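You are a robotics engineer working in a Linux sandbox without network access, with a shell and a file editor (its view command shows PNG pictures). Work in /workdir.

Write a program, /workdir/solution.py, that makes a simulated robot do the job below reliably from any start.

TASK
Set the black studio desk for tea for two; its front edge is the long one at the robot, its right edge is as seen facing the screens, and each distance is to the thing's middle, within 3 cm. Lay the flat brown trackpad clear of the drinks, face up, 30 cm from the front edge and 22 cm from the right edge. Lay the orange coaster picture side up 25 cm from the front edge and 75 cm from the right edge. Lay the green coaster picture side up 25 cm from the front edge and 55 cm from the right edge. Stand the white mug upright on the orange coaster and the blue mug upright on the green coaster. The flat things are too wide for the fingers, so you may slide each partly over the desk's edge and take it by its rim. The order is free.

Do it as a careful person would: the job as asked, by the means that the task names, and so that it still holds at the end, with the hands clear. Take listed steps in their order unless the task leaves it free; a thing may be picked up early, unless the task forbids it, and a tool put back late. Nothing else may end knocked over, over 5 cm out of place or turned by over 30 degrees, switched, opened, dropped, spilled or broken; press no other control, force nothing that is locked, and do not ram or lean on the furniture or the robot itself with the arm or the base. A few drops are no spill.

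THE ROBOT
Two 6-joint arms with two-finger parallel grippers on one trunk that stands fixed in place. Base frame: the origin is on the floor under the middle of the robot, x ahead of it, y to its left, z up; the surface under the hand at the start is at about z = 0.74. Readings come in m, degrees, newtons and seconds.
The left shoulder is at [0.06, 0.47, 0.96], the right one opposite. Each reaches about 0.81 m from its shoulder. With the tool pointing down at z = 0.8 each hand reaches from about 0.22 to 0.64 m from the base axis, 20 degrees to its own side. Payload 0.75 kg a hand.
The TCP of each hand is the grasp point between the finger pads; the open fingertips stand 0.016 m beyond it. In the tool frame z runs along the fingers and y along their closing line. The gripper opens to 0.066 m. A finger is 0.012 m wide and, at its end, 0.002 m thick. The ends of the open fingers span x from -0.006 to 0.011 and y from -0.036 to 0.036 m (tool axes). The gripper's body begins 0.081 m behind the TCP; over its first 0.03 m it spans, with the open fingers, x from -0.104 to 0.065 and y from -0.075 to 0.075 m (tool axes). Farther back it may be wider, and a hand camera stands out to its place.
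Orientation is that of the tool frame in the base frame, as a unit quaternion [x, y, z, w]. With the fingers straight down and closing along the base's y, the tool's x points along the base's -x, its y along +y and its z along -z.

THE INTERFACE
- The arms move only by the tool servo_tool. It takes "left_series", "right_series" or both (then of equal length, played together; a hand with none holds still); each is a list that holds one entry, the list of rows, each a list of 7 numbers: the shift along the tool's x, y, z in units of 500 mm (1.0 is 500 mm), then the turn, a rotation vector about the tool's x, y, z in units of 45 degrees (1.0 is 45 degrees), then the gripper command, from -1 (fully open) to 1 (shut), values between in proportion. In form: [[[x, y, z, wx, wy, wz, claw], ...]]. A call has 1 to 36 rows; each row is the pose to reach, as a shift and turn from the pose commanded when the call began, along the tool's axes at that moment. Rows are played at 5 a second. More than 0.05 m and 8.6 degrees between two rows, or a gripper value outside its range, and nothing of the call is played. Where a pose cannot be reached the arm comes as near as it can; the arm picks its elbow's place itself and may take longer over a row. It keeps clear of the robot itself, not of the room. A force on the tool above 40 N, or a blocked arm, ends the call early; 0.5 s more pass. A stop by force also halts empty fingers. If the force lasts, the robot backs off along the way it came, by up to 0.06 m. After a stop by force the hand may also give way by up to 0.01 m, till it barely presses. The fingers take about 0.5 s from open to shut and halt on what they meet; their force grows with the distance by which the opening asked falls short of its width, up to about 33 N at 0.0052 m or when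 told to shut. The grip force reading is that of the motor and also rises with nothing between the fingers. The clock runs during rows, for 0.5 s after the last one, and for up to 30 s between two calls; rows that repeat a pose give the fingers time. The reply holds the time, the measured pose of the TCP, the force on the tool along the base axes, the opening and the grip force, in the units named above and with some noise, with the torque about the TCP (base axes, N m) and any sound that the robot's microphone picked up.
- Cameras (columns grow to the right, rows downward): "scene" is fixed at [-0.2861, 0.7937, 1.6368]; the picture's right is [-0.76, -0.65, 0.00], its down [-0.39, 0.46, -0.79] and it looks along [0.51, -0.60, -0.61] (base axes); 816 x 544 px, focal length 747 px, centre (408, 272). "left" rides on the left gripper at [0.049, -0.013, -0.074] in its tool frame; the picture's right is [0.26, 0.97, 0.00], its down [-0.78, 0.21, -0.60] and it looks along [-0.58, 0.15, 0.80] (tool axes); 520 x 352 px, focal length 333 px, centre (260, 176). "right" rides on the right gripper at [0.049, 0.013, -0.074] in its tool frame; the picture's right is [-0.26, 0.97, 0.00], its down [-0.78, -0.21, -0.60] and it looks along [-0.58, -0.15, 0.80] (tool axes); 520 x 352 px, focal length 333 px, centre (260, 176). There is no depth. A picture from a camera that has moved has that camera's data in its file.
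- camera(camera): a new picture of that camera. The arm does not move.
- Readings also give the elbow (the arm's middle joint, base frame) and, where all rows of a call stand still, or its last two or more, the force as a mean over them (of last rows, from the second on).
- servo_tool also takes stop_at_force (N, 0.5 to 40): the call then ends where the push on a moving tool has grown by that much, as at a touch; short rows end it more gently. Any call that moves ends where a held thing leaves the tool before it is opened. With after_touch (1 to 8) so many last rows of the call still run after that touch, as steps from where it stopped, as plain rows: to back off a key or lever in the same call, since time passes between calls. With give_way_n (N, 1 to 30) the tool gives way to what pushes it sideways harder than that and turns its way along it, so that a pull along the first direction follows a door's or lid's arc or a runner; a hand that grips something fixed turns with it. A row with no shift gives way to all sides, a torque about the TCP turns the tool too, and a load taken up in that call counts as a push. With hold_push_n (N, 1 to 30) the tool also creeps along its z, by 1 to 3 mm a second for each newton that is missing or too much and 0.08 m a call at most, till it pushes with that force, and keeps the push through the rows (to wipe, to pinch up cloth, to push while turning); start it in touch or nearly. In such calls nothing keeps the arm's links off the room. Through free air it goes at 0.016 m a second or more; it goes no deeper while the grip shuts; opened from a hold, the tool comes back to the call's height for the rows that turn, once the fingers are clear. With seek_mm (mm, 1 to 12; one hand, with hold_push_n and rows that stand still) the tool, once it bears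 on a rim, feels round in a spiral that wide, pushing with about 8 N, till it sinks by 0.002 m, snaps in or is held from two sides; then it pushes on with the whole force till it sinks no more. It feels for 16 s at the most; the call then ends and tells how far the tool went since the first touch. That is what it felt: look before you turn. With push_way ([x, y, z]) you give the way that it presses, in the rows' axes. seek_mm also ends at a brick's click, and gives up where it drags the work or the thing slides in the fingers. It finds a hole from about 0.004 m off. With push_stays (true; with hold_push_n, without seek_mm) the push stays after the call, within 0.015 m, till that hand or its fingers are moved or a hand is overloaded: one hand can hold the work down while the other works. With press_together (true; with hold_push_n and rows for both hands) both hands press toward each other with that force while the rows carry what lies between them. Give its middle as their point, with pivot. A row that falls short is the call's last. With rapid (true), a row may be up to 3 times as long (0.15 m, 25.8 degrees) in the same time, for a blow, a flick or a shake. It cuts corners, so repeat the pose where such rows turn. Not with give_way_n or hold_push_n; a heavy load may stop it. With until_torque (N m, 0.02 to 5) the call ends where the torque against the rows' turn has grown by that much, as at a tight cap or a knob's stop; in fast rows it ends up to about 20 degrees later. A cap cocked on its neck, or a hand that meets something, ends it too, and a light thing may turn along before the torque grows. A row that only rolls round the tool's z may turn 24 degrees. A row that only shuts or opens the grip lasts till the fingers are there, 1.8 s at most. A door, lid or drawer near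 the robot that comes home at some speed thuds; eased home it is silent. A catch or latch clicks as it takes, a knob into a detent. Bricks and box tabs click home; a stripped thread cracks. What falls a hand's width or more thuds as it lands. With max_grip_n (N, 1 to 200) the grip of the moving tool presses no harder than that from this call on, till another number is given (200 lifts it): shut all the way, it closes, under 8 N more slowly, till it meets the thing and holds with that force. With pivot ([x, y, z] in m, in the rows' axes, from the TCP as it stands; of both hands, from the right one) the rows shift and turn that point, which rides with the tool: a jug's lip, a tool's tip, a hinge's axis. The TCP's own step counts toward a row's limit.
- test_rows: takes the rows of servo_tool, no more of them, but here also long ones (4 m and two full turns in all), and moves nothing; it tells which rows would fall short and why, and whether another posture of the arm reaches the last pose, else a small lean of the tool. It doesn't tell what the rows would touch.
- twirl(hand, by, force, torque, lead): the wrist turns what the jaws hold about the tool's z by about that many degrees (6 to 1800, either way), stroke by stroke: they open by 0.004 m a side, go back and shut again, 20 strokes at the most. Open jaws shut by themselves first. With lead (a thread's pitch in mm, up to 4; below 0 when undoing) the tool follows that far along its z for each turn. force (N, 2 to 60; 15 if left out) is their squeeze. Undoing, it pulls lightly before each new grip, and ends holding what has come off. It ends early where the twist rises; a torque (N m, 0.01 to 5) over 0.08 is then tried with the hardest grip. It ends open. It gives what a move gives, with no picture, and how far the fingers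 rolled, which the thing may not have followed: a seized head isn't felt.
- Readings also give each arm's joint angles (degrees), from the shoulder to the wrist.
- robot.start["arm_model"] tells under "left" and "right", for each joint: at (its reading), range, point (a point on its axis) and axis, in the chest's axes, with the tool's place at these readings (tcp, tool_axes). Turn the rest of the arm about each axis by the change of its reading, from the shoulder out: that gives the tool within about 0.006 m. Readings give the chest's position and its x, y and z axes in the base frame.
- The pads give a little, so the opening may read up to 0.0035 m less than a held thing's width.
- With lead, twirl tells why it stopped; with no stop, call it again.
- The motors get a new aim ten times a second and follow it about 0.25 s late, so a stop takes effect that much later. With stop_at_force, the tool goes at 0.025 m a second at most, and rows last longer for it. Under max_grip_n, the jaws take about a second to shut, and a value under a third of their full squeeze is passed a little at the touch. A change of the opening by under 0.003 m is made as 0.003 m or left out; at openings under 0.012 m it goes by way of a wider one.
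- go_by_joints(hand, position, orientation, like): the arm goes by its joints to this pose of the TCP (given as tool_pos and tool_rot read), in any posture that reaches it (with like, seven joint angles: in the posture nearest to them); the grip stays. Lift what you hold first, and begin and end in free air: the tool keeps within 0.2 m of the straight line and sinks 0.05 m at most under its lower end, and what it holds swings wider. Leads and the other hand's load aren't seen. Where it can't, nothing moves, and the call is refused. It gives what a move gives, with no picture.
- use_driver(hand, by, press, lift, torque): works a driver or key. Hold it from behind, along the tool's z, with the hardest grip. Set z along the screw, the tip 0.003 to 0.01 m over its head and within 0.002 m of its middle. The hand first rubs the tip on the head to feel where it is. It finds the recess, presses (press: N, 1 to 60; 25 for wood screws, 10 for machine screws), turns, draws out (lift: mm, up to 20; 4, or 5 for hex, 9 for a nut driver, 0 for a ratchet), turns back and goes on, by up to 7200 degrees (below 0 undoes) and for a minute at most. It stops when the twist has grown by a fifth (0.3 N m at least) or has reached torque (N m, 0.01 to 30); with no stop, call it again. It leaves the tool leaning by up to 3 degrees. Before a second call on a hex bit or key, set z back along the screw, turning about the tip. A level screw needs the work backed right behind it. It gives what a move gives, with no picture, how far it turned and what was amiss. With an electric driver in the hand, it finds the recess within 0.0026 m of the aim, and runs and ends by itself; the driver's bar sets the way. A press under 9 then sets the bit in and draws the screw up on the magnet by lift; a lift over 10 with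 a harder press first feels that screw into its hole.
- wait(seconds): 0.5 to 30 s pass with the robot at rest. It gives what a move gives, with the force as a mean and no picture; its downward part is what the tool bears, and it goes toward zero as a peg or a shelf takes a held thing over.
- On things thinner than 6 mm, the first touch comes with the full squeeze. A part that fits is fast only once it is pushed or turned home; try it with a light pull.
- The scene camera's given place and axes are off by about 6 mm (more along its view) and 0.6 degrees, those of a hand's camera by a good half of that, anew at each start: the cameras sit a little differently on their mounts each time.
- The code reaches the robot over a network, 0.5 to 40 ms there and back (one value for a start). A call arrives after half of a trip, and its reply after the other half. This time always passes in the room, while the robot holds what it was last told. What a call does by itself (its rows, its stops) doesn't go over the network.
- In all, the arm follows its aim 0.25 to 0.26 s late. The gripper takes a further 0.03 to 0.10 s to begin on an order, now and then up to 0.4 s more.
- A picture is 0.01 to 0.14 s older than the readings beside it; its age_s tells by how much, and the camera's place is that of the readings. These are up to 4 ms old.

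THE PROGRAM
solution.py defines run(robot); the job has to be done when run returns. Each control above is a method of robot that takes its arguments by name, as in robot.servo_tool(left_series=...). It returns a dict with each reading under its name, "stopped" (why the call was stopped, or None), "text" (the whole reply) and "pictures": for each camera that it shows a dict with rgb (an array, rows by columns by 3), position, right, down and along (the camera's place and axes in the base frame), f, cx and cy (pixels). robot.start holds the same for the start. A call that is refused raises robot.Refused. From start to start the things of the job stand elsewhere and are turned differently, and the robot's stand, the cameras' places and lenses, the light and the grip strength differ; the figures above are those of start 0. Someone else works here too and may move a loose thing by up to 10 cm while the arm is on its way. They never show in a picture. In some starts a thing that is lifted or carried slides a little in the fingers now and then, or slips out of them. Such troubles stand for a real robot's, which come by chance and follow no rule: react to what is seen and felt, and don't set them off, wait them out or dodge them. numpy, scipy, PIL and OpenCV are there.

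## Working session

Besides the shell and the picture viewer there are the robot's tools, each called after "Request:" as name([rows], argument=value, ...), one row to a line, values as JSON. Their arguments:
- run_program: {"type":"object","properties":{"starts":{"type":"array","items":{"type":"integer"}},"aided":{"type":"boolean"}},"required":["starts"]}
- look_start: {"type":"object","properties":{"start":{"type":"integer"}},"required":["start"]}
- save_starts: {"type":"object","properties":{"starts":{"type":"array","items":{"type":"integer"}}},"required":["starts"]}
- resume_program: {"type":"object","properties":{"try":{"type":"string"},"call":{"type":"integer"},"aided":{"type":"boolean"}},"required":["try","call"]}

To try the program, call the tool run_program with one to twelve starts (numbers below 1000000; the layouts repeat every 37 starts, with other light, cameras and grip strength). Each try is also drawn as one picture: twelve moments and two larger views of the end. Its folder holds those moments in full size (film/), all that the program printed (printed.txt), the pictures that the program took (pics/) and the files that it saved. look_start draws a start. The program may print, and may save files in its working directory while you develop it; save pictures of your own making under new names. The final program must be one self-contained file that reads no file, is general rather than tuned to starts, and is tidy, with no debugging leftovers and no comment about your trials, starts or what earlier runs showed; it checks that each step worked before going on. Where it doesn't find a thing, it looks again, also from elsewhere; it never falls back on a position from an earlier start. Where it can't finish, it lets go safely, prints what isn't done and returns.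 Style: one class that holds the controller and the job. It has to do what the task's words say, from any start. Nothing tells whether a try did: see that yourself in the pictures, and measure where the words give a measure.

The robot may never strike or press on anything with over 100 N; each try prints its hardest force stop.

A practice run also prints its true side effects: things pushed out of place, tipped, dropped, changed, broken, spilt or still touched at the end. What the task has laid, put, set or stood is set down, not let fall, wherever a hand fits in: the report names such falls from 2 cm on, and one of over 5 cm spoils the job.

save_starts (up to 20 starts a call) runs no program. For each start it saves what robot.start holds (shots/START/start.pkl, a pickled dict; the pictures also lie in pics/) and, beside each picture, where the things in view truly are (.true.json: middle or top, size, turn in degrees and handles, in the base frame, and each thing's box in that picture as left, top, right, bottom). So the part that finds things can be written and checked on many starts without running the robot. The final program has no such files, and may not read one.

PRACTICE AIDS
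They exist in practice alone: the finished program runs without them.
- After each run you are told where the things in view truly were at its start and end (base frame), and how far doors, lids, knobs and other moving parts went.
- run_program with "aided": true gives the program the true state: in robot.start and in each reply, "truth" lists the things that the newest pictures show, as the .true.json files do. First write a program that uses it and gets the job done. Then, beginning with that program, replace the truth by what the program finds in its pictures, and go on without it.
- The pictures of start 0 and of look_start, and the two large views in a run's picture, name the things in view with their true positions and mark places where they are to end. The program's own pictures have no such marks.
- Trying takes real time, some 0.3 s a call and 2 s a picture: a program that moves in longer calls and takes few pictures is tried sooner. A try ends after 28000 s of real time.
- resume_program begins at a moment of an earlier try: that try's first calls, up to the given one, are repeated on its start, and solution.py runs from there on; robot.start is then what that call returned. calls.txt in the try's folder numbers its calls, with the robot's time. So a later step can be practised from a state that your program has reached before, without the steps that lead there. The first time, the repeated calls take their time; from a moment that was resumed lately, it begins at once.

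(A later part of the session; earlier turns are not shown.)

```bash
cd /workdir; sed -n 1,420p dev/main.py
```

```text
"""Sets the studio desk for tea for two.

The flat things are pressed with two fingertips and slid to their places; the mugs are pinched by
their wall and carried low over the desk. Everything is measured with the hand cameras. One Kalman
filter holds both the places of the things and the errors of each arm's readings.
"""
from types import SimpleNamespace

import cv2
import numpy as np
from scipy.spatial.transform import Rotation

DESK_Z = 0.74
HANDS = {"left": 1, "right": -1}

# Half length, half width and thickness of the flat things.
FLATS = {"trackpad": (0.08, 0.0575, 0.008),
         "orange coaster": (0.0475, 0.0475, 0.006),
         "green coaster": (0.0475, 0.0475, 0.006)}
# Distances from the desk's front and right edges.
GOALS = {"trackpad": (0.30, 0.22), "orange coaster": (0.25, 0.75), "green coaster": (0.25, 0.55)}
COASTER_OF = {"white mug": "orange coaster", "blue mug": "green coaster"}
THINGS = (*FLATS, *COASTER_OF)
MUG_RADIUS, MUG_WALL, MUG_HEIGHT = 0.039, 0.0365, 0.095
LIP_RADIUS = {"white mug": 0.04, "blue mug": 0.039}
HANDLE_BEARINGS = np.radians(np.arange(0, 360, 10))
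# The weakest change of colour per pixel, in desk brightnesses, that counts as a thing's edge.
EDGE_FLOOR = {"trackpad": 0.035, "orange coaster": 0.1, "green coaster": 0.1, "white mug": 0.08, "blue mug": 0.06}

# Corners of one finger in the tool frame, y counted outward from its pad.
FINGER = np.array([(-.006, 0, .016), (.011, 0, .016), (-.006, .003, .016), (.011, .003, .016),
                   (-.018, 0, -.05), (.018, 0, -.05), (-.018, .03, -.035), (.018, .03, -.035),
                   (-.012, .05, -.03), (.012, .05, -.03)])

# The underside of the gripper's body and its camera.
BODY = np.array([(x, y, -0.081) for x in np.linspace(-0.104, 0.065, 7) for y in np.linspace(-0.075, 0.075, 6)]
                + [(0.065, y, -0.06) for y in (-0.035, 0, 0.035)])
WIDE, PINCH, PRESS = 0.066, 0.043, 0.033
PINCH_DEPTH, HOVER = 0.04, 0.025
# A mug is carried so low that, should it slip, it lands while its wall is still between the fingers.
CARRY_LIFT, STEP_UP = 0.014, 0.014
TRAVEL_Z, VIEW_Z = 0.905, 0.94

# Where the studio's gear stands: from and to the front edge, from and to the right edge, top.
GEAR = {"computer": (0.42, 0.75, 0.14, 0.40, 0.86), "drive": (0.49, 0.75, 0.14, 0.40, 0.98),
        "keyboard": (0.415, 0.75, 0.38, 0.82, 0.765), "mixer": (0.425, 0.75, 0.82, 1.3, 0.855),
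        "faders": (0.47, 0.75, 0.82, 1.3, 0.92), "controller": (0.0, 0.14, 0.865, 1.17, 0.795),
        "microphone boom": (-0.05, 0.75, -0.2, 0.09, 1.5)}
PLATFORM_FRONT, PLATFORM_TOP = 0.185, 0.85

# A tool pose is x, y, z, yaw and lean.
PARKED = {"left": (0.28, 0.38, 1.0, 0, 0), "right": (0.25, -0.33, 1.0, 0, 0)}
SURVEY = {"right": [(0.28, -0.22, 1.0, 0, -15), (0.33, -0.22, 0.98, 70, -5), (0.33, -0.2, 1.0, -90, 0)],
          "left": [(0.36, 0.36, 1.02, 0, -5), (0.32, 0.24, 1.0, -90, -5), (0.28, 0.1, 1.0, 0, -15)]}

# The filter's state: six joint offsets and the camera's seat for each arm, x, y and turn for each
# thing and for the sighting being fitted, and the camera's error in the newest picture alone.
SLOT = {"left": slice(0, 12), "right": slice(12, 24),
        **{name: slice(24 + 3 * i, 27 + 3 * i) for i, name in enumerate(THINGS)},
        "sighting": slice(39, 42), "picture": slice(42, 48)}
STATE_SIZE = 48


def unit(vector):
    return vector / (np.linalg.norm(vector, axis=-1, keepdims=True) + 1e-12)


def ramp(value, low, high):
    return np.clip((value - low) / (high - low), 0, 1)


def heading(angle):
    return np.stack([np.cos(angle), np.sin(angle)], -1)


def turned(points, angle):
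    """Points (..., 2 or 3) turned about the vertical."""
    x, y, *rest = np.moveaxis(np.asarray(points, float), -1, 0)
    cos, sin = np.cos(angle), np.sin(angle)
    return np.stack(np.broadcast_arrays(cos * x - sin * y, sin * x + cos * y, *rest), -1)


def tool_axes(yaw, lean):
    """The tool with its closing line level and its fingers leaning by `lean` toward `yaw` (degrees)."""
    cy, sy, cl, sl = (f(np.radians(a)) for a in (yaw, lean) for f in (np.cos, np.sin))
    return np.array([[-cy * cl, -sy, cy * sl], [-sy * cl, cy, sy * sl], [-sl, 0, -cl]])


def raised(pose, height):
    """The tool pose drawn up by that height, and back the more the fingers lean."""
    return pose + height * np.r_[-pose[4] / 100 * heading(np.radians(pose[3])), 1, 0, 0]


def above(pose):
    """The tool pose drawn up to the height at which the hand passes over the mugs."""
    return raised(pose, max(TRAVEL_Z - pose[2], 0))


class TeaSetter:
    def __init__(self, robot):
        self.robot = robot
        self.reading = robot.start
        self.shoulder, self.links = {}, {}
        for hand in HANDS:
            model = robot.start["arm_model"][hand]
            chain = np.array([model["point"][1], model["point"][3], model["point"][5], model["tcp"]])
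            self.shoulder[hand] = chain[0] + robot.start["chest position"]
            self.links[hand] = np.linalg.norm(np.diff(chain, axis=0), axis=1)
        self.state = np.zeros(STATE_SIZE)
        self.cov = np.eye(STATE_SIZE)
        for hand in HANDS:
            self.forget_arm(hand)
        self.known = set()
        self.handle_votes = {mug: np.zeros(len(HANDLE_BEARINGS)) for mug in COASTER_OF}
        self.desk_colours = {hand: [] for hand in HANDS}
        self.desk_views = []
        self.corner = None
        self.tries = dict.fromkeys(THINGS, 0)
        self.doubted = set()
        self.commanded_axes = {hand: self.read_pose(hand)[1] for hand in HANDS}
        self.opening = dict.fromkeys(HANDS, WIDE)
        self.camera_seat = {}
        for hand in HANDS:
            position, axes = self.read_pose(hand)
            self.camera_seat[hand] = (robot.start["pictures"][hand]["position"] - position) @ axes

    # ---------------------------------------------------------------- the arms' geometry

    def read_pose(self, hand):
        return (np.array(self.reading[hand + "_tool_pos"]),
                Rotation.from_quat(self.reading[hand + "_tool_rot"]).as_matrix())

    def posture(self, hand, position, axes):
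        """The joints' axes and places for a tool pose, with the arm's stretch and the wrist's bend."""
        upper, fore, tool = self.links[hand]
        shoulder, wrist = self.shoulder[hand], position - tool * axes[:, 2]
        stretch = np.linalg.norm(wrist - shoulder)
        out = (wrist - shoulder) / stretch
        hinge = unit(np.array([-out[1], out[0], 0]))
        along = (upper ** 2 - fore ** 2 + stretch ** 2) / (2 * stretch)
        elbow = shoulder + along * out + np.sqrt(max(upper ** 2 - along ** 2, 0)) * np.cross(out, hinge)
        forearm = unit(wrist - elbow)
        bend_axis = unit(np.cross(forearm, axes[:, 2])) * np.copysign(1, self.reading[hand + "_joint angles"][5])
        return SimpleNamespace(axes=np.array([(0, 0, 1), hinge, hinge, forearm, bend_axis, axes[:, 2]]),
                               points=np.array([shoulder, shoulder, elbow, wrist, wrist, wrist]),
                               stretch=stretch, bend=np.degrees(np.arccos(np.clip(forearm @ axes[:, 2], -1, 1))))

    def joint_effects(self, hand, position, axes):
        """How each joint's offset turns (rows 0-2) and shifts (rows 3-5) the tool."""
        joints = self.posture(hand, position, axes)
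        return np.vstack([joints.axes.T, np.cross(joints.axes, position - joints.points).T])

    # ---------------------------------------------------------------- the filter

    def reset(self, key, mean, spread):
        slot = SLOT[key]
        self.state[slot] = mean
        self.cov[slot, :] = self.cov[:, slot] = 0
        self.cov[slot, slot] = np.diag(np.square(spread))

    def condition(self, rows, spread):
        """Tells the filter that rows @ state is zero."""
        gain = np.linalg.solve(rows @ self.cov @ rows.T + np.diag(np.square(spread)), rows @ self.cov).T
        self.state = self.state - gain @ rows @ self.state
        self.cov = self.cov - gain @ rows @ self.cov

    def forget_arm(self, hand):
        """The joints may be off by degrees, yet the fingertips only by millimetres."""
        self.reset(hand, 0, [np.radians(3)] * 6 + [np.radians(0.4)] * 3 + [0.003] * 3)
        rows = np.zeros((3, STATE_SIZE))
        place = np.array([0.42, 0.15 * HANDS[hand], 0.85])
        rows[:, SLOT[hand]][:, :6] = self.joint_effects(hand, place, tool_axes(0, 0))[3:]
        self.condition(rows, [0.007] * 3)

    def place(self, name):
        return self.state[SLOT[name]].copy()

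    # ---------------------------------------------------------------- pictures

    def make_view(self, hand, picture):
        """A picture, balanced so that the desk is grey and of brightness 1, with its camera's data."""
        position, axes = self.read_pose(hand)
        view = SimpleNamespace(hand=hand, tcp=position, focal=picture["f"],
                               centre=np.array([picture["cx"], picture["cy"]]) - 0.5,
                               read_eye=np.array(picture["position"]),
                               read_axes=np.array([picture["right"], picture["down"], picture["along"]]))
        view.effects = np.hstack([self.joint_effects(hand, position, axes), np.kron(np.eye(2), axes)])
        view.eye, view.axes = view.read_eye, view.read_axes
        rgb = np.asarray(picture["rgb"], np.float32)
        view.open = np.ones(rgb.shape[:2], np.uint8)
        for finger in self.fingers(self.reading[hand + "_grip_width"]):
            self.blank(view.open, self.project(view, finger @ axes.T + position), 12)
        view.open[:3] = view.open[-3:] = view.open[:, :3] = view.open[:, -3:] = 0
        self.desk_colours[hand].append(np.percentile(rgb[view.open > 0], 40, axis=0) + 1)
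        colours = np.array(self.desk_colours[hand][:4])
        desk = np.median(colours / colours.mean(1, keepdims=True), 0) * np.median(colours.mean(1))
        view.image = cv2.GaussianBlur(rgb / desk.astype(np.float32), (0, 0), 1.0)
        self.aim_view(view, self.state, own_error=False)
        return view

    @staticmethod
    def fingers(opening):
        return [(FINGER + (0, opening / 2, 0)) * (1, side, 1) for side in (-1, 1)]

    @staticmethod
    def blank(mask, pixels, margin):
        hull = cv2.convexHull(np.clip(pixels, -5000, 5000).astype(np.int32))
        cv2.fillConvexPoly(mask, hull, 0)
        cv2.polylines(mask, [hull], True, 0, 2 * margin)

    @staticmethod
    def aim_view(view, state, own_error=True):
        """Puts the view's camera where the state says it truly was."""
        error = view.effects @ state[SLOT[view.hand]] + own_error * state[SLOT["picture"]]
        turn = Rotation.from_rotvec(error[:3]).as_matrix()
        view.pivot = view.tcp + error[3:]
        view.eye = view.pivot + turn @ (view.read_eye - view.tcp)
        view.axes = view.read_axes @ turn.T

    @staticmethod
    def project(view, points):
        local = (points - view.eye) @ view.axes.T
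        return view.centre + view.focal * local[..., :2] / np.maximum(local[..., 2:], 0.005)

    @staticmethod
    def pick(image, pixels, *layer):
        """The image's values at the nearest pixels; those outside it get the border's."""
        column = np.clip(np.rint(pixels[..., 0]), 0, image.shape[1] - 1).astype(int)
        row = np.clip(np.rint(pixels[..., 1]), 0, image.shape[0] - 1).astype(int)
        return image[(row, column, *layer)]

    @staticmethod
    def likeness(view, name):
        """How well each pixel's colour fits the thing, from 0 to 1."""
        red, green, blue = cv2.split(cv2.GaussianBlur(view.image, (0, 0), 1.2))
        top = np.maximum(np.maximum(red, green), blue) + 0.2
        bluish = ramp((blue - np.maximum(red, green)) / top, 0.1, 0.22)
        least = np.minimum(np.minimum(red, green), blue)
        white = ramp(least, 1.5, 2.2) * ramp(least / top, 0.68, 0.78)
        if name == "trackpad":
            return ramp(red - green - np.maximum(green - blue, 0), 0, 0.18) * ramp((red - green) / top, 0.36, 0.28)
        if name == "orange coaster":
            return ramp((red - green) / top, 0.12, 0.25) * ramp(red, 1.4, 1.9)
        if name == "green coaster":
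            return np.maximum(ramp((green - np.maximum(red, blue)) / top, 0.03, 0.12), 0.6 * bluish)
        if name == "floor":
            return ramp((green - blue) / top, 0.06, 0.11) * ramp(green, 0.9, 1.4)
        return bluish if name == "blue mug" else white

    @staticmethod
    def edge_layers(view, floor):
        """For each of twelve directions of the normal, how clear an edge lies at or near each pixel."""
        dx, dy = (cv2.Sobel(view.image, cv2.CV_32F, *order) / 8 for order in ((1, 0), (0, 1)))
        xx, xy, yy = (cv2.GaussianBlur((a * b).mean(2), (0, 0), 1.0) for a, b in ((dx, dx), (dx, dy), (dy, dy)))
        across = [np.sqrt(np.maximum(c * c * xx + 2 * c * s * xy + s * s * yy, 0))
                  for c, s in heading(np.arange(12) * np.pi / 12).astype(np.float32)]
        layers = [ramp(across[k] - 2 * across[k - 6], 0.2 * floor, floor) for k in range(12)]
        return np.dstack([cv2.GaussianBlur(cv2.dilate(layer, np.ones((5, 5))), (0, 0), 1.5) for layer in layers])

    # ---------------------------------------------------------------- the things' shapes

    def foot(self, name, places):
        """The height that the thing stands on at each of the places."""
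        height = np.full(np.shape(places)[:-1], DESK_Z)
        if name in COASTER_OF:
            for flat in self.known & set(FLATS):
                *half, thickness = FLATS[flat]
                x, y, turn = self.place(flat)
                on_it = (np.abs(turned(places[..., :2] - (x, y), -turn)) < half).all(-1)
                height = np.where(on_it, DESK_Z + thickness, height)
        return height

    def shape(self, name, places, eye):
        """For each place: points on the outline as seen from the eye, the outline's direction there,
        points that have the thing's colour and points just beside the thing."""
        if name in FLATS:
            *half, thickness = FLATS[name]
            steps = np.linspace(-0.88, 0.88, 16)
            sides = [turned(np.c_[np.ones(16), steps], k * np.pi / 2) for k in range(4)]
            rim = np.vstack(sides) * half
            course = np.repeat([(0, 1, 0), (-1, 0, 0), (0, -1, 0), (1, 0, 0)], 16, 0)
            grid = np.stack(np.meshgrid(steps[::3], steps[::3]), -1).reshape(-1, 2) * half
            beside = (np.vstack(sides) * np.add(half, 0.009))[::2]
            rim, grid, beside = (np.c_[p, np.full(len(p), thickness)] for p in (rim, grid, beside))
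            turn = places[:, 2:]
        else:
            toward = eye[:2] - places[:, :2]
            turn = np.arctan2(toward[:, 1:], toward[:, :1])
            flank = np.arccos(np.minimum(MUG_RADIUS / np.linalg.norm(toward, axis=1, keepdims=True), 0.99))

            def ring(radius, angle, height):
                return np.stack(np.broadcast_arrays(radius * np.cos(angle), radius * np.sin(angle), height), -1)

            far = np.pi + (np.pi - flank) * np.linspace(-0.9, 0.9, 20)
            near = flank * np.linspace(-0.8, 0.8, 12)
            flanks, heights = flank * np.repeat([-1, 1], 10), np.tile(np.linspace(0.012, 0.088, 10), 2)
            rim = np.hstack([ring(LIP_RADIUS[name], far, MUG_HEIGHT - 0.001), ring(0.0355, 0.7 * near, MUG_HEIGHT),
                             ring(0.0375, near, 0.002), ring(MUG_RADIUS, flanks, heights)])
            course = np.hstack([ring(1, np.hstack([far, 0.7 * near, near]) + np.pi / 2, 0), ring(0, flanks, 1)])
            grid = ring(MUG_RADIUS, np.tile(near[:, 1::3], 5), np.repeat(np.linspace(0.015, 0.08, 5), 4))
            beside = np.hstack([ring(0.048, far[:, ::2], MUG_HEIGHT), ring(0.048, flanks, heights)])
        origin = np.c_[places[:, :2], self.foot(name, places)][:, None]
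        return SimpleNamespace(rim=turned(rim, turn) + origin, course=turned(course, turn),
                               inside=turned(grid, turn) + origin, beside=turned(beside, turn) + origin)

    def mug_hull(self, view, mug):
        """The pixels of the mug's rim and base."""
        place = self.place(mug)
        circle = place[:2] + MUG_RADIUS * heading(HANDLE_BEARINGS)
        return np.vstack([self.project(view, np.c_[circle, np.full(len(circle), self.foot(mug, place) + height)])
                          for height in (0, MUG_HEIGHT)])

    def unhidden(self, view, name):
        """The pixels in which neither the fingers nor a mug can hide the thing."""
        mask = view.open.copy()
        for mug in self.known & set(COASTER_OF) - {name}:
            ranges = [np.linalg.norm(self.place(thing)[:2] - view.eye[:2]) for thing in (mug, name) if thing in THINGS]
            if name not in COASTER_OF or name not in self.known or ranges[0] < ranges[1]:
                self.blank(mask, self.mug_hull(view, mug), 4)
        return mask

    def normals(self, view, shape):
        pixels = self.project(view, shape.rim)
        course = unit(self.project(view, shape.rim + 1e-3 * shape.course) - pixels)
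        return pixels, np.stack([course[..., 1], -course[..., 0]], -1)

    def mean_seen(self, view, values, mask, points):
        pixels = self.project(view, points)
        seen = self.pick(mask, pixels)
        return (self.pick(values, pixels) * seen).sum(-1) / (seen.sum(-1) + 0.5), seen.mean(-1)

    def colour_fit(self, view, like, mask, shape):
        inside, share = self.mean_seen(view, like, mask, shape.inside)
        return inside - self.mean_seen(view, like, mask, shape.beside)[0], share

    # ---------------------------------------------------------------- finding things

    @staticmethod
    def in_range(view, places):
        return np.linalg.norm(places[..., :2] - view.eye[:2], axis=-1) < 1.3 * (view.eye[2] - DESK_Z) + 0.03

    def candidates(self, view, name, like, mask):
        """The few places at which the thing's outline and colour fit the picture best."""
        if name in self.known:
            low, high = self.place(name)[:2] - 0.14, self.place(name)[:2] + 0.14
        else:
            low, high = (0.2, -0.65), (0.74, 0.7)
        spots = np.stack(np.meshgrid(*(np.arange(a, b, 0.008) for a, b in zip(low, high)), 0), -1).reshape(-1, 3)
        colour, share = self.mean_seen(view, like, mask, self.shape(name, spots, view.eye).inside)
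        colour *= (share > 0.1) & self.in_range(view, spots)
        spots = spots[(colour > 0.25) & (colour > 0.6 * colour.max())]
        if not len(spots):
            return []
        edges = self.edge_layers(view, EDGE_FLOOR[name])

        def score(places):
            shape = self.shape(name, places, view.eye)
            pixels, normal = self.normals(view, shape)
            layer = np.rint(np.arctan2(normal[..., 1], normal[..., 0]) * 12 / np.pi).astype(int) % 12
            outline = ((self.pick(edges, pixels, layer) - 0.35) * self.pick(mask, pixels)).mean(-1)
            contrast, seen = self.colour_fit(view, like, mask, shape)
            return outline + 0.5 * (contrast - 0.2) * seen

        period = {"trackpad": 180}.get(name, 90 if name in FLATS else 1)
        turns = np.radians(np.arange(0, period, 9))
        places = (spots[:, None] + turns[:, None] * (0, 0, 1)).reshape(-1, 3)
        scores = np.concatenate([score(part) for part in np.array_split(places, 1 + len(places) // 3000)])
        nudges = np.stack(np.meshgrid(*[np.linspace(-1, 1, 5)] * 3), -1).reshape(-1, 3) * (0.005, 0.005, 0.08)
        found = []
        while len(found) < 3 and scores.max() > 0:
            best = places[scores.argmax()]
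            found.append((best + nudges)[score(best + nudges).argmax()])
            scores[np.linalg.norm(places[:, :2] - best[:2], axis=1) < 0.02] = 0
        return found

    @staticmethod
    def snap(view, pixels, normal, reach):
        """How many times `normal` the strongest edge lies from each pixel, and its strength."""
        steps = np.arange(-reach - 0.5, reach + 0.6, 0.25)
        profile = 0
        for aside in (-1.5, 0, 1.5):
            line = (pixels + aside * normal[:, ::-1] * (1, -1))[:, None] + steps[:, None] * normal[:, None]
            profile = profile + cv2.remap(view.image, line.astype(np.float32), None, cv2.INTER_LINEAR) / 3
        slope = np.sqrt(np.square(profile[:, 4:] - profile[:, :-4]).mean(-1) / np.square(normal).sum(-1, keepdims=True))
        best = (slope * np.exp(-0.3 * (steps[2:-2] / reach) ** 2)).argmax(1)
        peak = (best > 0) & (best < slope.shape[1] - 1)
        return steps[2:-2][best], slope[np.arange(len(best)), best] * peak

    def fit(self, view, name, guess, like, mask):
        """Fits the thing's outline and the camera's errors to the picture's edges, from a guess on."""
        self.reset("sighting", guess, (0.05, 0.05, 0.5))
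        prior = np.linalg.inv(self.cov + 1e-12 * np.eye(STATE_SIZE))
        state = self.state.copy()
        for reach in (7, 6, 4, 3, 2.5, 2.5):
            self.aim_view(view, state)
            place = state[SLOT["sighting"]]
            shape = self.shape(name, place[None], view.eye)
            rim = shape.rim[0]
            local = (rim - view.eye) @ view.axes.T
            depth = np.maximum(local[:, 2:], 0.005)
            grain = np.clip(0.27 / depth, 1, 3)
            pixels, normal = (a[0] for a in self.normals(view, shape))
            offset, strength = self.snap(view, pixels, normal * grain, reach)
            seen = self.pick(mask, pixels) > 0
            used = seen & (strength > EDGE_FLOOR[name])
            pull = view.focal / depth / grain * np.c_[normal, -(normal * local[:, :2] / depth).sum(1)] @ view.axes
            rows = np.zeros((len(rim), STATE_SIZE))
            rows[:, SLOT["picture"]] = np.c_[np.cross(pull, rim - view.pivot), -pull]
            rows[:, SLOT[view.hand]] = rows[:, SLOT["picture"]] @ view.effects
            spin = np.cross(rim - (*place[:2], 0), pull)[:, 2] * (name in FLATS)
            rows[:, SLOT["sighting"]] = np.c_[pull[:, :2], spin]
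            step, noise = np.zeros(STATE_SIZE), 2.0 if name in FLATS else 4.0
            for _ in range(3):
                weight = used / (1 + (2 * (offset - rows @ step) / reach) ** 2) / noise ** 2
                information = prior + rows.T * weight @ rows
                step = np.linalg.solve(information, rows.T @ (weight * offset) + prior @ (self.state - state))
            state += step
        support = (used & (np.abs(offset - rows @ step) < 1.5)).sum()
        contrast, share = np.ravel(self.colour_fit(view, like, mask, shape))
        change = state - self.state
```

```bash
cd /workdir; sed -n 420,760p dev/main.py
```

```text
        change = state - self.state
        self.aim_view(view, self.state)
        return SimpleNamespace(state=state, cov=np.linalg.inv(information), support=support, seen=seen.sum(),
                               contrast=contrast, share=share, strain=change @ prior @ change)

    def sight(self, view, name):
        """Looks for the thing in the view. Returns "there", "moved" or None (not made out)."""
        like, mask = self.likeness(view, name), self.unhidden(view, name)
        guesses = self.candidates(view, name, like, mask)
        if name in self.known and self.in_range(view, self.place(name)):
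            around = 0.007 * heading(HANDLE_BEARINGS[::6]) if name in COASTER_OF else []
            guesses = [self.place(name) + (*nudge, 0) for nudge in [(0, 0), *around]] + guesses
        fits = [self.fit(view, name, guess, like, mask) for guess in guesses]
        fits = [fit for fit in fits if fit.support >= max(10, 0.62 * fit.seen, 14 * (name in FLATS)) and fit.strain < 25
                and (fit.contrast > 0.2 or fit.share < 0.15)]
        if not fits:
            return None
        best = max(fits, key=lambda fit: 2 * fit.support - fit.seen - 0.3 * fit.strain + 3 * (fit is fits[0]))
        old, new = SLOT[name], SLOT["sighting"]
        rows = np.zeros((3, STATE_SIZE))
        rows[:, old], rows[:, new] = -np.eye(3), np.eye(3)
        period = np.pi if name == "trackpad" else np.pi / 2
        best.state[new.stop - 1] -= period * np.round((rows @ best.state)[2] / period)
        shift, slack = rows @ best.state, np.array([0.0025, 0.0025, 0.03 if name in FLATS else 9])
        surprise = shift @ np.linalg.solve(rows @ best.cov @ rows.T + np.diag(slack ** 2), shift)
        same = name in self.known and surprise < 14
        if not same and (best.support < max(28, 0.75 * best.seen) or best.contrast < 0.3
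                         or np.linalg.eigvalsh(best.cov[new, new][:2, :2]).max() > 0.03 ** 2):
            return None
        self.state, self.cov = best.state, best.cov
        if same:
            self.condition(rows, slack / 5)
        order = np.arange(STATE_SIZE)
        order[old], order[new] = np.arange(STATE_SIZE)[new], np.arange(STATE_SIZE)[old]
        self.state, self.cov = self.state[order], self.cov[np.ix_(order, order)]
        self.known.add(name)
        self.aim_view(view, self.state)
        if name in COASTER_OF:
            self.handle_votes[name] = same * self.handle_votes[name] + self.handle_evidence(view, name, like, mask)
        return "there" if same else "moved"

    def handle_evidence(self, view, mug, like, mask):
        """For each bearing: above zero where a handle is seen there, below where it is seen not to be."""
        place, arc = self.place(mug), np.radians(np.linspace(-70, 70, 7))
        loop = np.c_[0.045 + 0.026 * np.cos(arc), 0 * arc, 0.052 + 0.026 * np.sin(arc)]
        pixels = self.project(view, turned(loop, HANDLE_BEARINGS[:, None]) + (*place[:2], self.foot(mug, place)))
        mask = mask.copy()
        self.blank(mask, self.mug_hull(view, mug), 2)
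        return ((self.pick(cv2.dilate(like, np.ones((5, 5))), pixels) - 0.6) * self.pick(mask, pixels)).sum(1)

    def study(self, hand, picture):
        """Takes in what the picture tells. Returns the view, with what was made out of each thing."""
        view = self.make_view(hand, picture)
        self.reset("picture", 0, [np.radians(0.3)] * 3 + [0.0012] * 3)
        view.verdicts = {name: self.sight(view, name) for name in reversed(THINGS)}
        view.bare = self.unhidden(view, "floor")
        for flat in self.known & set(FLATS):
            self.blank(view.bare, self.project(view, self.shape(flat, self.place(flat)[None], view.eye).rim[0]), 5)
        return view

    def look(self, hand, pose=None):
        if pose is not None:
            self.travel(hand, pose)
        return self.study(hand, self.robot.camera(camera=hand)["pictures"][hand])

    def viewpoints(self, target, name=None, hand=None):
        """Poses from which to see the target, the handiest first and each unlike those before."""
        options = []
        others = {thing: self.place(thing) for thing in self.known - {name}}
        mugs = np.array([others[mug][:2] for mug in COASTER_OF if mug in others and COASTER_OF[mug] != name])
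        blocks = self.blocks(others)
        for side in HANDS:
            bearing = self.bearing(side, target)
            for yaw in bearing + np.arange(-90, 91, 15):
                for lean in (-15, -5, 5, 15, 25):
                    axes = tool_axes(yaw, lean)
                    seat = axes @ self.camera_seat[side]
                    ray = axes @ (0.005, 0, 0) - seat
                    eye = target + ray * (VIEW_Z + seat[2] - target[2]) / ray[2]
                    pose = np.r_[eye - seat, yaw, lean]
                    cost = self.strain(side, pose) + abs(lean + 5) / 20 + abs(yaw) / 90 + 2 * (hand not in (None, side))
                    if cost < np.inf and pose[0] > 0.23 and self.gap(self.hand_points(pose, WIDE), blocks) > 0.03:
                        near = target[:2] + 0.25 * (eye - target)[:2]
                        hidden = len(mugs) and np.linalg.norm(mugs - near, axis=1).min() < 0.1
                        options.append((cost + 3 * hidden, side, pose))
        chosen = []
        for _, side, pose in sorted(options, key=lambda option: option[0]):
            if all(side != other or abs(pose[3] - taken[3]) > 40 for other, taken in chosen):
                chosen.append((side, pose))
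        return chosen

    def find(self, name, hand=None):
        """Looks at the thing where it was last, from several sides if need be, then all over the desk."""
        if name in self.known:
            target = np.r_[self.place(name)[:2], DESK_Z + MUG_HEIGHT / 2 * (name in COASTER_OF)]
            for side, pose in self.viewpoints(target, name, hand)[:3]:
                verdict = self.look(side, pose).verdicts[name]
                if verdict:
                    return verdict
            self.known.remove(name)
            spots = sorted(self.spots(0.15), key=lambda spot: np.linalg.norm(spot - target[:2]))
        else:
            spots = self.spots(0.15)
        for spot in spots:
            for side, pose in self.viewpoints(np.r_[spot, DESK_Z + 0.02])[:1]:
                if self.look(side, pose).verdicts[name]:
                    return "moved"
        return None

    # ---------------------------------------------------------------- the desk

    def edge_scores(self, view, axis, lines, along):
        """How much each line (x or y constant, by `axis`) in the desk's plane looks like the desk's edge."""
        self.aim_view(view, self.state, own_error=False)
        points = np.full((len(lines), len(along), 3), DESK_Z)
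        points[..., axis], points[..., 1 - axis] = lines[:, None], along
        pixels = self.project(view, points).astype(np.float32)
        seen = self.pick(view.bare, pixels).astype(np.float32)
        strip, floor = (cv2.blur(cv2.remap(image, pixels, None, cv2.INTER_LINEAR), (3, 1))
                        for image in (view.image, self.likeness(view, "floor")))
        slope = ramp(np.sqrt(np.square(np.gradient(strip, axis=0)).mean(-1)), 0.03, 0.2)
        floor_beyond = cv2.filter2D(floor * seen, -1, np.repeat(np.float32([0.1, 0, -0.1]), [10, 1, 10])[:, None])
        return ((slope - 0.2 + floor_beyond) * seen).sum(1)

    def locate_desk(self):
        """Finds the desk's front right corner in the survey's views. Returns how clearly."""
        corner, margins = [], []
        for axis, lines in enumerate((np.arange(0.17, 0.45, 0.002), np.arange(-0.85, -0.35, 0.002))):
            along = corner[0] + np.arange(0.02, 0.33, 0.004) if axis else np.arange(-0.48, 0.3, 0.004)
            scores = sum(self.edge_scores(view, axis, lines, along) for view in self.desk_views)
            scores = np.convolve(scores, (0.1, 0.2, 0.4, 0.2, 0.1), "same")
            corner.append(lines[scores.argmax()])
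            margins.append(scores.max() - max(scores[np.abs(lines - corner[-1]) > 0.022].max(), 0))
        self.corner = np.array(corner)
        return min(margins)

    def survey(self):
        """Looks over the desk with both hands. Returns whether its edges were made out."""
        self.desk_views += [self.study(hand, self.robot.start["pictures"][hand]) for hand in HANDS]
        for hand in ("left", "right"):
            self.desk_views += [self.look(hand, pose) for pose in SURVEY[hand]]
        for front, right, yaw in ((0.16, 0.3, -90), (0.08, 0.28, -55), (0.2, 0.28, -70), (0.05, 0.3, -90)):
            spot = self.corner + (front, right) if self.locate_desk() > 8 else (0.28 + front, right - 0.55)
            self.desk_views.append(self.look("right", (*spot, 0.97, yaw, -12)))
            if self.locate_desk() > 45:
                return True
        return self.locate_desk() > 20

    def spots(self, spacing):
        """A grid over the free part of the desk."""
        return [self.corner + (front, right)
                for right in np.arange(0.19, 1.12, spacing) for front in np.arange(0.36, 0.05, -spacing)[::-1]]

    # ---------------------------------------------------------------- planning

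    def bearing(self, hand, spot):
        x, y = spot[:2] - self.shoulder[hand][:2]
        return np.degrees(np.arctan2(y, x))

    def strain(self, hand, pose):
        """A cost for how near the pose is to the arm's limits; infinite beyond them."""
        joints = self.posture(hand, pose[:3], tool_axes(*pose[3:]))
        if not (0.26 < joints.stretch < 0.58 and 15 < joints.bend < 112):
            return np.inf
        return 1.5 * ramp(joints.stretch, 0.545, 0.58) ** 2 + ramp(joints.bend, 28, 15) + ramp(joints.bend, 100, 112)

    def hand_points(self, pose, opening):
        corners = np.vstack(self.fingers(opening))
        return np.vstack([corners, (corners + np.roll(corners, 4, 0)) / 2, BODY]) @ tool_axes(*pose[3:]).T + pose[:3]

    def handle_bearings(self, mug):
        votes = self.handle_votes[mug]
        return HANDLE_BEARINGS[votes >= votes.max() - 1]

    def handle_blocks(self, mug, spot):
        return [(*(spot[:2] + 0.062 * way), 0, 0, 0, 0.015, DESK_Z + MUG_HEIGHT - 0.006)
                for way in heading(self.handle_bearings(mug))]

    def blocks(self, places, handles=True):
        """What is in the way, as rounded boxes: x, y, turn, half length, half width, rounding, top."""
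        boxes = [(PLATFORM_FRONT - 0.5, 0, 0, 0.5, 1, 0, PLATFORM_TOP)]
        for near, far, right, left, top in GEAR.values():
            middle = self.corner + ((near + far) / 2, (right + left) / 2)
            boxes.append((*middle, 0, (far - near) / 2, (left - right) / 2, 0, top))
        for name, place in places.items():
            if name in FLATS:
                boxes.append((*place, *FLATS[name][:2], 0, DESK_Z + FLATS[name][2]))
            else:
                boxes.append((*place[:2], 0, 0, 0, MUG_RADIUS, DESK_Z + MUG_HEIGHT + 0.006))
                boxes += self.handle_blocks(name, place) * handles
        return np.array(boxes)

    @staticmethod
    def gap(points, boxes, axis=None):
        """The least distance to the boxes, from all points or (axis 1) from each; below zero inside one."""
        beyond = np.abs(turned(points[:, None, :2] - boxes[:, :2], -boxes[:, 2])) - boxes[:, 3:5]
        aside = np.linalg.norm(np.maximum(beyond, 0), axis=-1) + np.minimum(beyond.max(-1), 0) - boxes[:, 5]
        return np.maximum(aside, points[:, None, 2] - boxes[:, 6]).min(axis)

    def way_is_free(self, name, goal, places):
        """Whether the thing itself can go straight to the goal."""
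        start = places[name]
        others = {thing: place for thing, place in places.items() if thing != name}
        if name in FLATS:
            outline = self.shape(name, start[None], None).rim[0] * (1, 1, 0) + (0, 0, DESK_Z - 0.05)
            on_way = at_goal = self.blocks(others, handles=False)
        else:
            rim = np.vstack([MUG_RADIUS * heading(HANDLE_BEARINGS), 0.077 * heading(self.handle_bearings(name))])
            outline = np.c_[start[:2] + rim, np.full(len(rim), DESK_Z - 0.05)]
            outline[len(HANDLE_BEARINGS):, 2] = DESK_Z + 0.025
            on_way = self.blocks({thing: place for thing, place in others.items() if thing in COASTER_OF})
            # An unseen handle cannot be where something else stands.
            outline = outline[self.gap(outline, on_way, axis=1) > -0.012]
            at_goal = self.blocks({thing: place for thing, place in others.items()
                                   if thing != COASTER_OF[name] or np.linalg.norm(place[:2] - goal) > 0.02})
        if not len(outline):
            return False
        shift = np.r_[goal - start[:2], 0]
        gaps = [self.gap(outline + part * shift, on_way) for part in np.linspace(0, 1, 12)]
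        return (gaps[0] > -0.012 and min(gaps) > min(0.008, gaps[0] - 0.002)
                and self.gap(outline + shift, at_goal) > 0.006)

    def grip_pose(self, plan, spot, part=0.0):
        """The tool's pose while it has the thing at the spot, with that part of the way behind it."""
        lean = plan.leans[0] + part * (plan.leans[1] - plan.leans[0])
        if plan.name in FLATS:
            point = np.r_[spot[:2] + plan.offset, DESK_Z + FLATS[plan.name][2]]
        else:
            # The part of the slanting finger that is inside the mug is kept short and centred on the wall.
            slant = np.tan(np.radians(lean + 6))
            depth = min(PINCH_DEPTH, 0.028 / slant)
            ahead = (depth * slant - 0.017 * np.cos(np.radians(lean))) / 2 * heading(np.radians(plan.yaw))
            point = np.r_[spot[:2] + plan.offset + ahead, self.foot(plan.name, spot) + MUG_HEIGHT - depth]
        return np.r_[point - tool_axes(plan.yaw, lean) @ FINGER[1], plan.yaw, lean]

    def grips(self, name, start, goal):
        """The ways to take the thing that an arm reaches at both ends, each with a first cost."""
        for hand in HANDS:
            bearing = (self.bearing(hand, start) + self.bearing(hand, goal)) / 2
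            for yaw in bearing + np.arange(-90, 91, 15):
                if name in FLATS:
                    inward = -heading(np.radians(bearing))
                    offsets = [0 * inward, 0.02 * inward]
                else:
                    offsets = [side * MUG_WALL * heading(np.radians(yaw + 90)) for side in (-1, 1)]
                for offset in offsets:
                    plan = SimpleNamespace(name=name, goal=goal, hand=hand, yaw=yaw, offset=offset)
                    costs = {}
                    for lean in range(0, 41 if self.foot(name, goal) > DESK_Z else 56, 5):
                        plan.leans = (lean, lean)
                        ends = [self.grip_pose(plan, spot) for spot in (start, goal)]
                        costs[lean] = [(lean / 30) ** 3 + max(self.strain(hand, pose), self.strain(hand, above(pose)))
                                       for pose in ends]
                    if name in FLATS:
                        best = [min(costs, key=lambda lean: costs[lean][end]) for end in (0, 1)]
                        choices = {tuple(best), (best[0], min(best[1] + 10, 55))}
                    else:
                        choices = {(lean, lean) for lean in sorted(costs, key=lambda lean: sum(costs[lean]))[:3]}
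                    for leans in choices:
                        cost = (costs[leans[0]][0] + costs[leans[1]][1] + abs(yaw - bearing) / 120
                                + 25 * np.linalg.norm(offset) * (name in FLATS))
                        if cost < np.inf:
                            yield SimpleNamespace(**{**vars(plan), "leans": leans, "cost": cost})

    def plan(self, name, goal, places):
        """The best way to take the thing straight to the goal, or None."""
        if not self.way_is_free(name, goal, places):
            return None
        start = places[name][:2]
        blocks = self.blocks({mug: place for mug, place in places.items() if mug != name and mug in COASTER_OF})
        best = None
        for plan in sorted(self.grips(name, start, goal), key=lambda plan: plan.cost):
            if best and plan.cost > best.cost:
                break
            poses = [self.grip_pose(plan, start + part * (goal - start), part) for part in np.linspace(0, 1, 6)]
            points = [self.hand_points(pose, PRESS if name in FLATS else PINCH) for pose in poses]
            coming = [self.hand_points(raised(poses[end], height), WIDE) for end in (0, -1) for height in (HOVER, 0.06)]
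            gap = self.gap(np.vstack(points + coming), blocks)
            if name in FLATS:
                gap = min(gap, np.vstack([p[-len(BODY):] for p in points])[:, 2].min() - DESK_Z - 0.008)
                tips = points[0][points[0][:, 2] < DESK_Z + 0.016]
                gap = min(gap, tips[:, 0].min() - self.corner[0] + 0.002)
            else:
                own = np.array([(*start, 0, 0, 0, MUG_RADIUS, self.foot(name, start) + MUG_HEIGHT)])
                gap = min(gap, self.gap(points[0][-len(BODY):], own),
                          self.gap(points[0], np.array(self.handle_blocks(name, start))))
            plan.cost += 3 * ramp(gap, 0.03, 0.008) ** 2
            if gap > 0.008 and max(self.strain(plan.hand, pose) for pose in poses) < np.inf:
                best = plan if best is None or plan.cost < best.cost else best
        return best

    def detour(self, name, places):
        """A move of some thing, the named one included, after which the named one can go to its goal."""
        goal = self.goal(name)
        movers = sorted(places, key=lambda thing: (self.is_done(thing), thing not in COASTER_OF, thing != name))
        for later in ((), COASTER_OF):
            for mover in movers:
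                rest = {thing: place for thing, place in places.items()
                        if thing == name or (thing != mover and thing not in later)}
                if mover != name and not self.plan(name, goal, rest):
                    continue
                taken = np.array([self.goal(flat) for flat in FLATS if flat != mover])
                spots = [spot for spot in self.spots(0.04) if np.linalg.norm(taken - spot, axis=1).min() > 0.13
                         and self.way_is_free(mover, spot, places)]
                options = []
                for spot in sorted(spots, key=lambda spot: np.linalg.norm(spot - places[mover][:2]) + spot[0])[:40]:
                    then = self.plan(name, goal, {**rest, mover: np.r_[spot, places[mover][2]]})
                    first = then and self.plan(mover, spot, places)
                    if first:
                        options.append((first.cost + then.cost + 5 * np.linalg.norm(spot - places[mover][:2]), first))
                    if len(options) == 8:
                        break
                if options:
                    return min(options, key=lambda option: option[0])[1]
        return None

    # ---------------------------------------------------------------- moving

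    def tool_error(self, hand, position, axes):
        error = self.joint_effects(hand, position, axes) @ self.state[SLOT[hand]][:6]
        return Rotation.from_rotvec(error[:3]).as_matrix(), error[3:]

    def pose(self, hand):
        """Where the tool truly is, turned as it was last told."""
        position, axes = self.read_pose(hand)
        turn, shift = self.tool_error(hand, position, axes)
        axes = turn @ self.commanded_axes[hand]
        return np.r_[position + shift, np.degrees(np.arctan2([-axes[0, 1], -axes[2, 0]], [axes[1, 1], -axes[2, 2]]))]

    def play(self, hand, path=(), opening=None, hold=1, push=None):
        """Shifts the command as the path of read poses leads away from the present one, then holds it for
        some rows. With `push` the tool finds its own height, bearing down with that force. Returns
        whether the rows ran through without a stop."""
        path = [(self.read_pose(hand)[0], self.commanded_axes[hand]), *path]
        path += [path[-1]] * hold
        self.opening[hand] = self.opening[hand] if opening is None else opening
        for first in range(0, len(path) - 1, 36):
            (origin, frame), *part = path[first:first + 37]
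            rows = [[*(position - origin) @ frame / 0.5,
                     *Rotation.from_matrix(frame.T @ axes).as_rotvec() / np.radians(45),
                     1 - 2 * self.opening[hand] / WIDE] for position, axes in part]
```

```bash
cd /workdir; sed -n 760,1060p dev/main.py
```

```text
                     1 - 2 * self.opening[hand] / WIDE] for position, axes in part]
            options = {"hold_push_n": push, "push_way": (-frame[2]).tolist()} if push else {}
            self.reading = self.robot.servo_tool(**{hand + "_series": [np.array(rows).tolist()]}, **options)
            axes = self.read_pose(hand)[1]
            astray = Rotation.from_matrix(axes.T @ part[-1][1]).magnitude() > np.radians(6)
            self.commanded_axes[hand] = axes if self.reading["stopped"] or astray else part[-1][1]
            if self.reading["stopped"]:
                return False
        return True

    def move(self, hand, pose, step=0.035, **options):
        """Shifts the command by what the tool still lacks to the pose, and so never drives it too far."""
        start = self.pose(hand)
        count = int(max(np.linalg.norm((pose - start)[:3]) / step, np.abs(pose - start)[3:].sum() / 6)) + 1
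        path = [(self.read_pose(hand)[0], self.commanded_axes[hand])]
        for true in np.linspace(start, pose, count + 1)[1:]:
            turn, error = self.tool_error(hand, true[:3], tool_axes(*true[3:]))
            position, axes = path[-1]
            shift = true[:3] - error - position
            swing = Rotation.from_matrix(axes.T @ turn.T @ tool_axes(*true[3:])).as_rotvec()
            pieces = int(max(np.linalg.norm(swing) / np.radians(8), np.linalg.norm(shift) / 0.045)) + 1
            path += [(position + part * shift, axes @ Rotation.from_rotvec(part * swing).as_matrix())
                     for part in np.linspace(0, 1, pieces + 1)[1:]]
        return self.play(hand, path[1:], **options)

    def reach(self, hand, pose, within=0.004, step=0.035, rounds=4):
        """Moves to the pose, making up for the soft joints. Returns whether the tool got there."""
        for _ in range(rounds):
            if not self.move(hand, pose, step=step):
                return False
            if np.linalg.norm(self.pose(hand)[:3] - pose[:3]) < within:
                break
        return np.linalg.norm(self.pose(hand)[:3] - pose[:3]) < within + 0.008

    def lift_off(self, hand):
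        """Raises the arm by its shoulder alone. In a straight lift the wrist would turn while the shoulder
        still sticks, and the fingers would drag along what they touch."""
        position, axes, shoulder = self.read_pose(hand)[0], self.commanded_axes[hand], self.shoulder[hand]
        hinge = self.posture(hand, position, axes).axes[1]
        turns = Rotation.from_rotvec(np.outer(np.radians([-2, -4, -5.5, -7]), hinge)).as_matrix()
        self.play(hand, [(shoulder + turn @ (position - shoulder), turn @ axes) for turn in turns], hold=0)

    def rise(self, hand):
        """Takes the hand up over the mugs' height and opens it."""
        if self.pose(hand)[2] < TRAVEL_Z - 0.05:
            self.lift_off(hand)
        clear = above(self.pose(hand))
        for _ in range(4):
            if self.pose(hand)[2] > TRAVEL_Z - 0.012:
                break
            self.move(hand, clear + (0, 0, 0.005, 0, 0), step=0.025)
        if self.opening[hand] != WIDE:
            self.play(hand, opening=WIDE, hold=2)

    def travel(self, hand, pose, alone=False):
        """Takes the empty hand to a pose above the things, with the other hand parked."""
        other = "left" if hand == "right" else "right"
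        if not alone and np.linalg.norm(self.pose(other)[:3] - PARKED[other][:3]) > 0.05:
            self.travel(other, PARKED[other], alone=True)
        for _ in range(3):
            self.rise(hand)
            if self.reach(hand, np.array(pose, float), within=0.025, rounds=2):
                return True
        return False

    # ---------------------------------------------------------------- handling the things

    def is_there(self, plan):
        """Looks whether the thing is still where the hand is going. If it is not made out, that counts
        as a no only once: it is then looked up anew from above."""
        verdict = self.look(plan.hand).verdicts[plan.name]
        if verdict is None and plan.name not in self.doubted:
            self.doubted.add(plan.name)
            return False
        return verdict != "moved"

    def approach(self, plan, opening, heights):
        """Lowers the fingers through these heights over the grip, with a look before each step."""
        name, hand = plan.name, plan.hand
        hover = raised(self.grip_pose(plan, self.place(name)), heights[0])
        if not (self.travel(hand, above(hover)) and self.reach(hand, hover, within=0.01, rounds=2)):
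            return False
        for height in heights[1:]:
            if not self.is_there(plan):
                return False
            self.opening[hand] = opening
            pose = raised(self.grip_pose(plan, self.place(name)), height)
            if not self.reach(hand, pose, within=0.006 if height else 0.004, step=0.012, rounds=3):
                return False
        return True

    def expect(self, plan, start):
        """Notes where the thing should now be, going by the hand's way since `start`."""
        place = self.place(plan.name)
        place[:2] += self.pose(plan.hand)[:2] - start[:2]
        self.reset(plan.name, place, (0.01, 0.01, 0.2))
        self.doubted.discard(plan.name)
        if plan.name in COASTER_OF:
            self.handle_votes[plan.name] *= 0.3

    def slide(self, plan):
        """Presses the flat thing with two fingertips and slides it to the plan's goal."""
        name, hand = plan.name, plan.hand
        if not self.approach(plan, PRESS, (HOVER, 0.008)):
            return
        push = min(8 + 3 * (name == "trackpad") + 2 * self.tries[name], 16)
        grip = self.grip_pose(plan, self.place(name))
        if not self.play(hand, hold=10, push=push):
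            return
        start = self.pose(hand)
        end = self.grip_pose(plan, plan.goal, 1) + (start - grip) * (1, 1, 1, 0, 0)
        for _ in range(4):
            if not self.move(hand, end, step=0.01, hold=2, push=push):
                break
            end[2] = self.pose(hand)[2]
            if np.linalg.norm(self.pose(hand)[:2] - end[:2]) < 0.004:
                break
        self.expect(plan, start)

    def holds(self, hand):
        return 0.0015 < self.reading[hand + "_grip_width"] < 0.013

    def is_borne(self, hand):
        """Whether something pushes up on the hand or on what it holds."""
        return self.reading[hand + "_wrist_force"][2] > 7

    def carry(self, plan):
        """Pinches the mug's wall, carries it low over the desk and sets it down at the plan's goal."""
        name, hand = plan.name, plan.hand
        if not (self.approach(plan, PINCH, (PINCH_DEPTH + HOVER, PINCH_DEPTH + 0.006, 0)) and self.is_there(plan)):
            return
        grip = self.grip_pose(plan, self.place(name))
        if self.pose(hand)[2] > grip[2] + 0.008:
            return
        self.play(hand, opening=0, hold=4)
        start = self.pose(hand)
        if self.holds(hand):
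            self.bring(plan, grip, start)
        self.set_down(hand)
        self.expect(plan, start)

    def glance(self, hand):
        return self.make_view(hand, self.robot.camera(camera=hand)["pictures"][hand])

    def slippage(self, mug, held):
        """How far the mug has slid down in the fingers since the view `held`, going by the edges of its lip."""
        place, drops = self.place(mug), np.arange(0, 0.03, 0.002)
        ring = heading(np.radians(np.arange(0, 360, 4)))
        band = place[:2] + np.vstack([radius * ring for radius in np.arange(0.028, 0.048, 0.001)])
        lip = np.c_[band, np.full(len(band), self.foot(mug, place) + MUG_HEIGHT)]
        pixels = self.project(held, lip - drops[:, None, None] * (0, 0, 1))
        seen = (self.pick(held.open, pixels) * self.pick(held.open, pixels[0]))[..., None]
        before, now = (np.dstack(np.gradient(cv2.GaussianBlur(np.sqrt(view.image), (0, 0), 7), axis=(0, 1)))
                       for view in (held, self.glance(held.hand)))
        before, now = self.pick(before, pixels[0]), self.pick(now, pixels) * seen
        match = (before * now).sum((1, 2)) / (np.linalg.norm(now, axis=(1, 2)) + 1e-9)
        return drops[match.argmax()]

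    def bring(self, plan, grip, start):
        """Takes the held mug to just over the goal, in short legs that keep its height, and steps it up
        before a flat thing. Ends at a stop, or when the mug has slid far or is gone."""
        name, hand = plan.name, plan.hand
        place, shoulder, along = self.place(name)[:2], self.shoulder[hand][:2], heading(np.radians(plan.yaw))
        end = self.grip_pose(plan, plan.goal)
        # The mug creeps outward a little as it is set down.
        end[:2] += along * (along @ (start - grip)[:2]) - 0.005 * unit(plan.goal - shoulder)
        end[2] += start[2] - grip[2]
        low = start[2] + DESK_Z - self.foot(name, place) + CARRY_LIFT
        flats = self.blocks({flat: self.place(flat) for flat in self.known & set(FLATS)})
        way = np.linspace(start[:2], end[:2], int(np.linalg.norm(end[:2] - start[:2]) / 0.018) + 2)
        held = self.glance(hand)
        height = slack = slip = 0
        for here, there in zip(way, way[1:]):
            near_flat = self.gap(np.r_[place + there - way[0], 0][None], flats) < MUG_RADIUS + 0.012
            drags = height and self.is_borne(hand)
            slip = max(slip, self.slippage(name, held)) if near_flat else slip
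            if slip > PINCH_DEPTH / 2:
                return
            wanted = max(low + (STEP_UP + slip / 2) * near_flat, height + 0.006 * drags)
            if wanted > height + 0.003:
                height, slack = wanted, 0.03 * np.linalg.norm(here - shoulder)
                if not self.reach(hand, np.r_[here, height, end[3:]], step=0.012, rounds=6):
                    return
            # Going outward lowers the shoulder, whose friction must first be turned round.
            sink = slack * (np.linalg.norm(there - shoulder) > np.linalg.norm(here - shoulder) + 0.002)
            slack -= sink
            if not (self.holds(hand) and self.move(hand, np.r_[there, height - sink, end[3:]], step=0.01, hold=0)):
                return
        for _ in range(5):
            target = end + (0, 0, max(slip, 0.004) - slack, 0, 0)
            arrived = self.is_borne(hand) or np.linalg.norm(self.pose(hand)[:3] - target[:3]) < 0.003
            if arrived or not (self.holds(hand) and self.move(hand, target, step=0.008)):
                return
            slack = 0

    def set_down(self, hand):
        """Lowers a held mug until it sinks no more, and lets go."""
        heights = []
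        while self.holds(hand) and len(heights) < 5 and (len(heights) < 2 or heights[-1] < heights[-2] - 0.002):
            self.play(hand, hold=5 if heights else 10, push=4)
            heights.append(self.pose(hand)[2])
        if self.reading[hand + "_grip_width"] > 0.0015:
            self.play(hand, opening=PINCH, hold=3)

    # ---------------------------------------------------------------- the job

    def goal(self, name):
        """Where the thing is to end. A mug's axis goes a little off centre, to balance its handle."""
        if name in FLATS:
            return self.corner + GOALS[name]
        return self.place(COASTER_OF[name])[:2] - 0.003 * heading(self.handle_bearings(name)).mean(0)

    def miss(self, name):
        if self.corner is None or not {name, COASTER_OF.get(name, name)} <= self.known:
            return np.inf
        return np.linalg.norm(self.place(name)[:2] - self.goal(name))

    def is_done(self, name):
        """Near enough, by a measure that eases with each try and for a coaster that bears its mug."""
        loaded = any(coaster == name and self.miss(mug) < 0.03 for mug, coaster in COASTER_OF.items())
        return self.miss(name) < (0.02 if loaded else min(0.008 + 0.003 * self.tries[name], 0.02))

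    def open_jobs(self):
        """What can be done next: coasters, then mugs whose coaster is in place, then the trackpad."""
        order = (*COASTER_OF.values(), *COASTER_OF, "trackpad")
        return [name for name in order if name in self.known and not self.is_done(name) and self.tries[name] < 7
                and (name in FLATS or self.is_done(COASTER_OF[name]))]

    def next_plan(self):
        self.locate_desk()
        places = {name: self.place(name) for name in self.known}
        for name in self.open_jobs():
            plan = self.plan(name, self.goal(name), places) or self.detour(name, places)
            if plan:
                return plan
        return None

    def set_the_desk(self):
        """Moves one thing after another, looking at it before and after, and at all of them in the end."""
        if not self.survey():
            self.corner = None
            print("The desk's edges were not found, so nothing was moved.")
            return
        for name in THINGS:
            if name not in self.known:
                self.find(name)
        checked, in_view = False, None
        for _ in range(60):
            plan = self.next_plan()
            if plan is None and checked:
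                return
            if plan is None:
                for name in ("trackpad", "blue mug", "green coaster", "orange coaster", "white mug"):
                    self.find(name)
                checked, in_view = True, None
            elif in_view != plan.name:
                self.find(plan.name, plan.hand)
                in_view = plan.name
            else:
                (self.slide if plan.name in FLATS else self.carry)(plan)
                self.tries[plan.name] += 1
                self.rise(plan.hand)
                self.find(plan.name, plan.hand)
                checked = False

    def withdraw(self):
        """Sets down what a hand still holds and parks both hands."""
        for hand in HANDS:
            if self.opening[hand] == 0:
                self.set_down(hand)
            self.rise(hand)
        for hand in HANDS:
            self.travel(hand, PARKED[hand], alone=True)

    def report(self):
        for name in THINGS:
            miss = self.miss(name)
            if miss == np.inf:
                print(f"Not done: the {name}, as it or its place was not found.")
            else:
                print(f"{'Done' if miss < 0.025 else 'Not done'}: the {name} is {miss * 100:.1f} cm from its place.")

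    def run(self):
        for stage in (self.set_the_desk, self.withdraw):
            try:
                stage()
            except (self.robot.Refused, np.linalg.LinAlgError) as trouble:
                print("Broken off:", trouble)
        self.report()


def run(robot):
    TeaSetter(robot).run()
```

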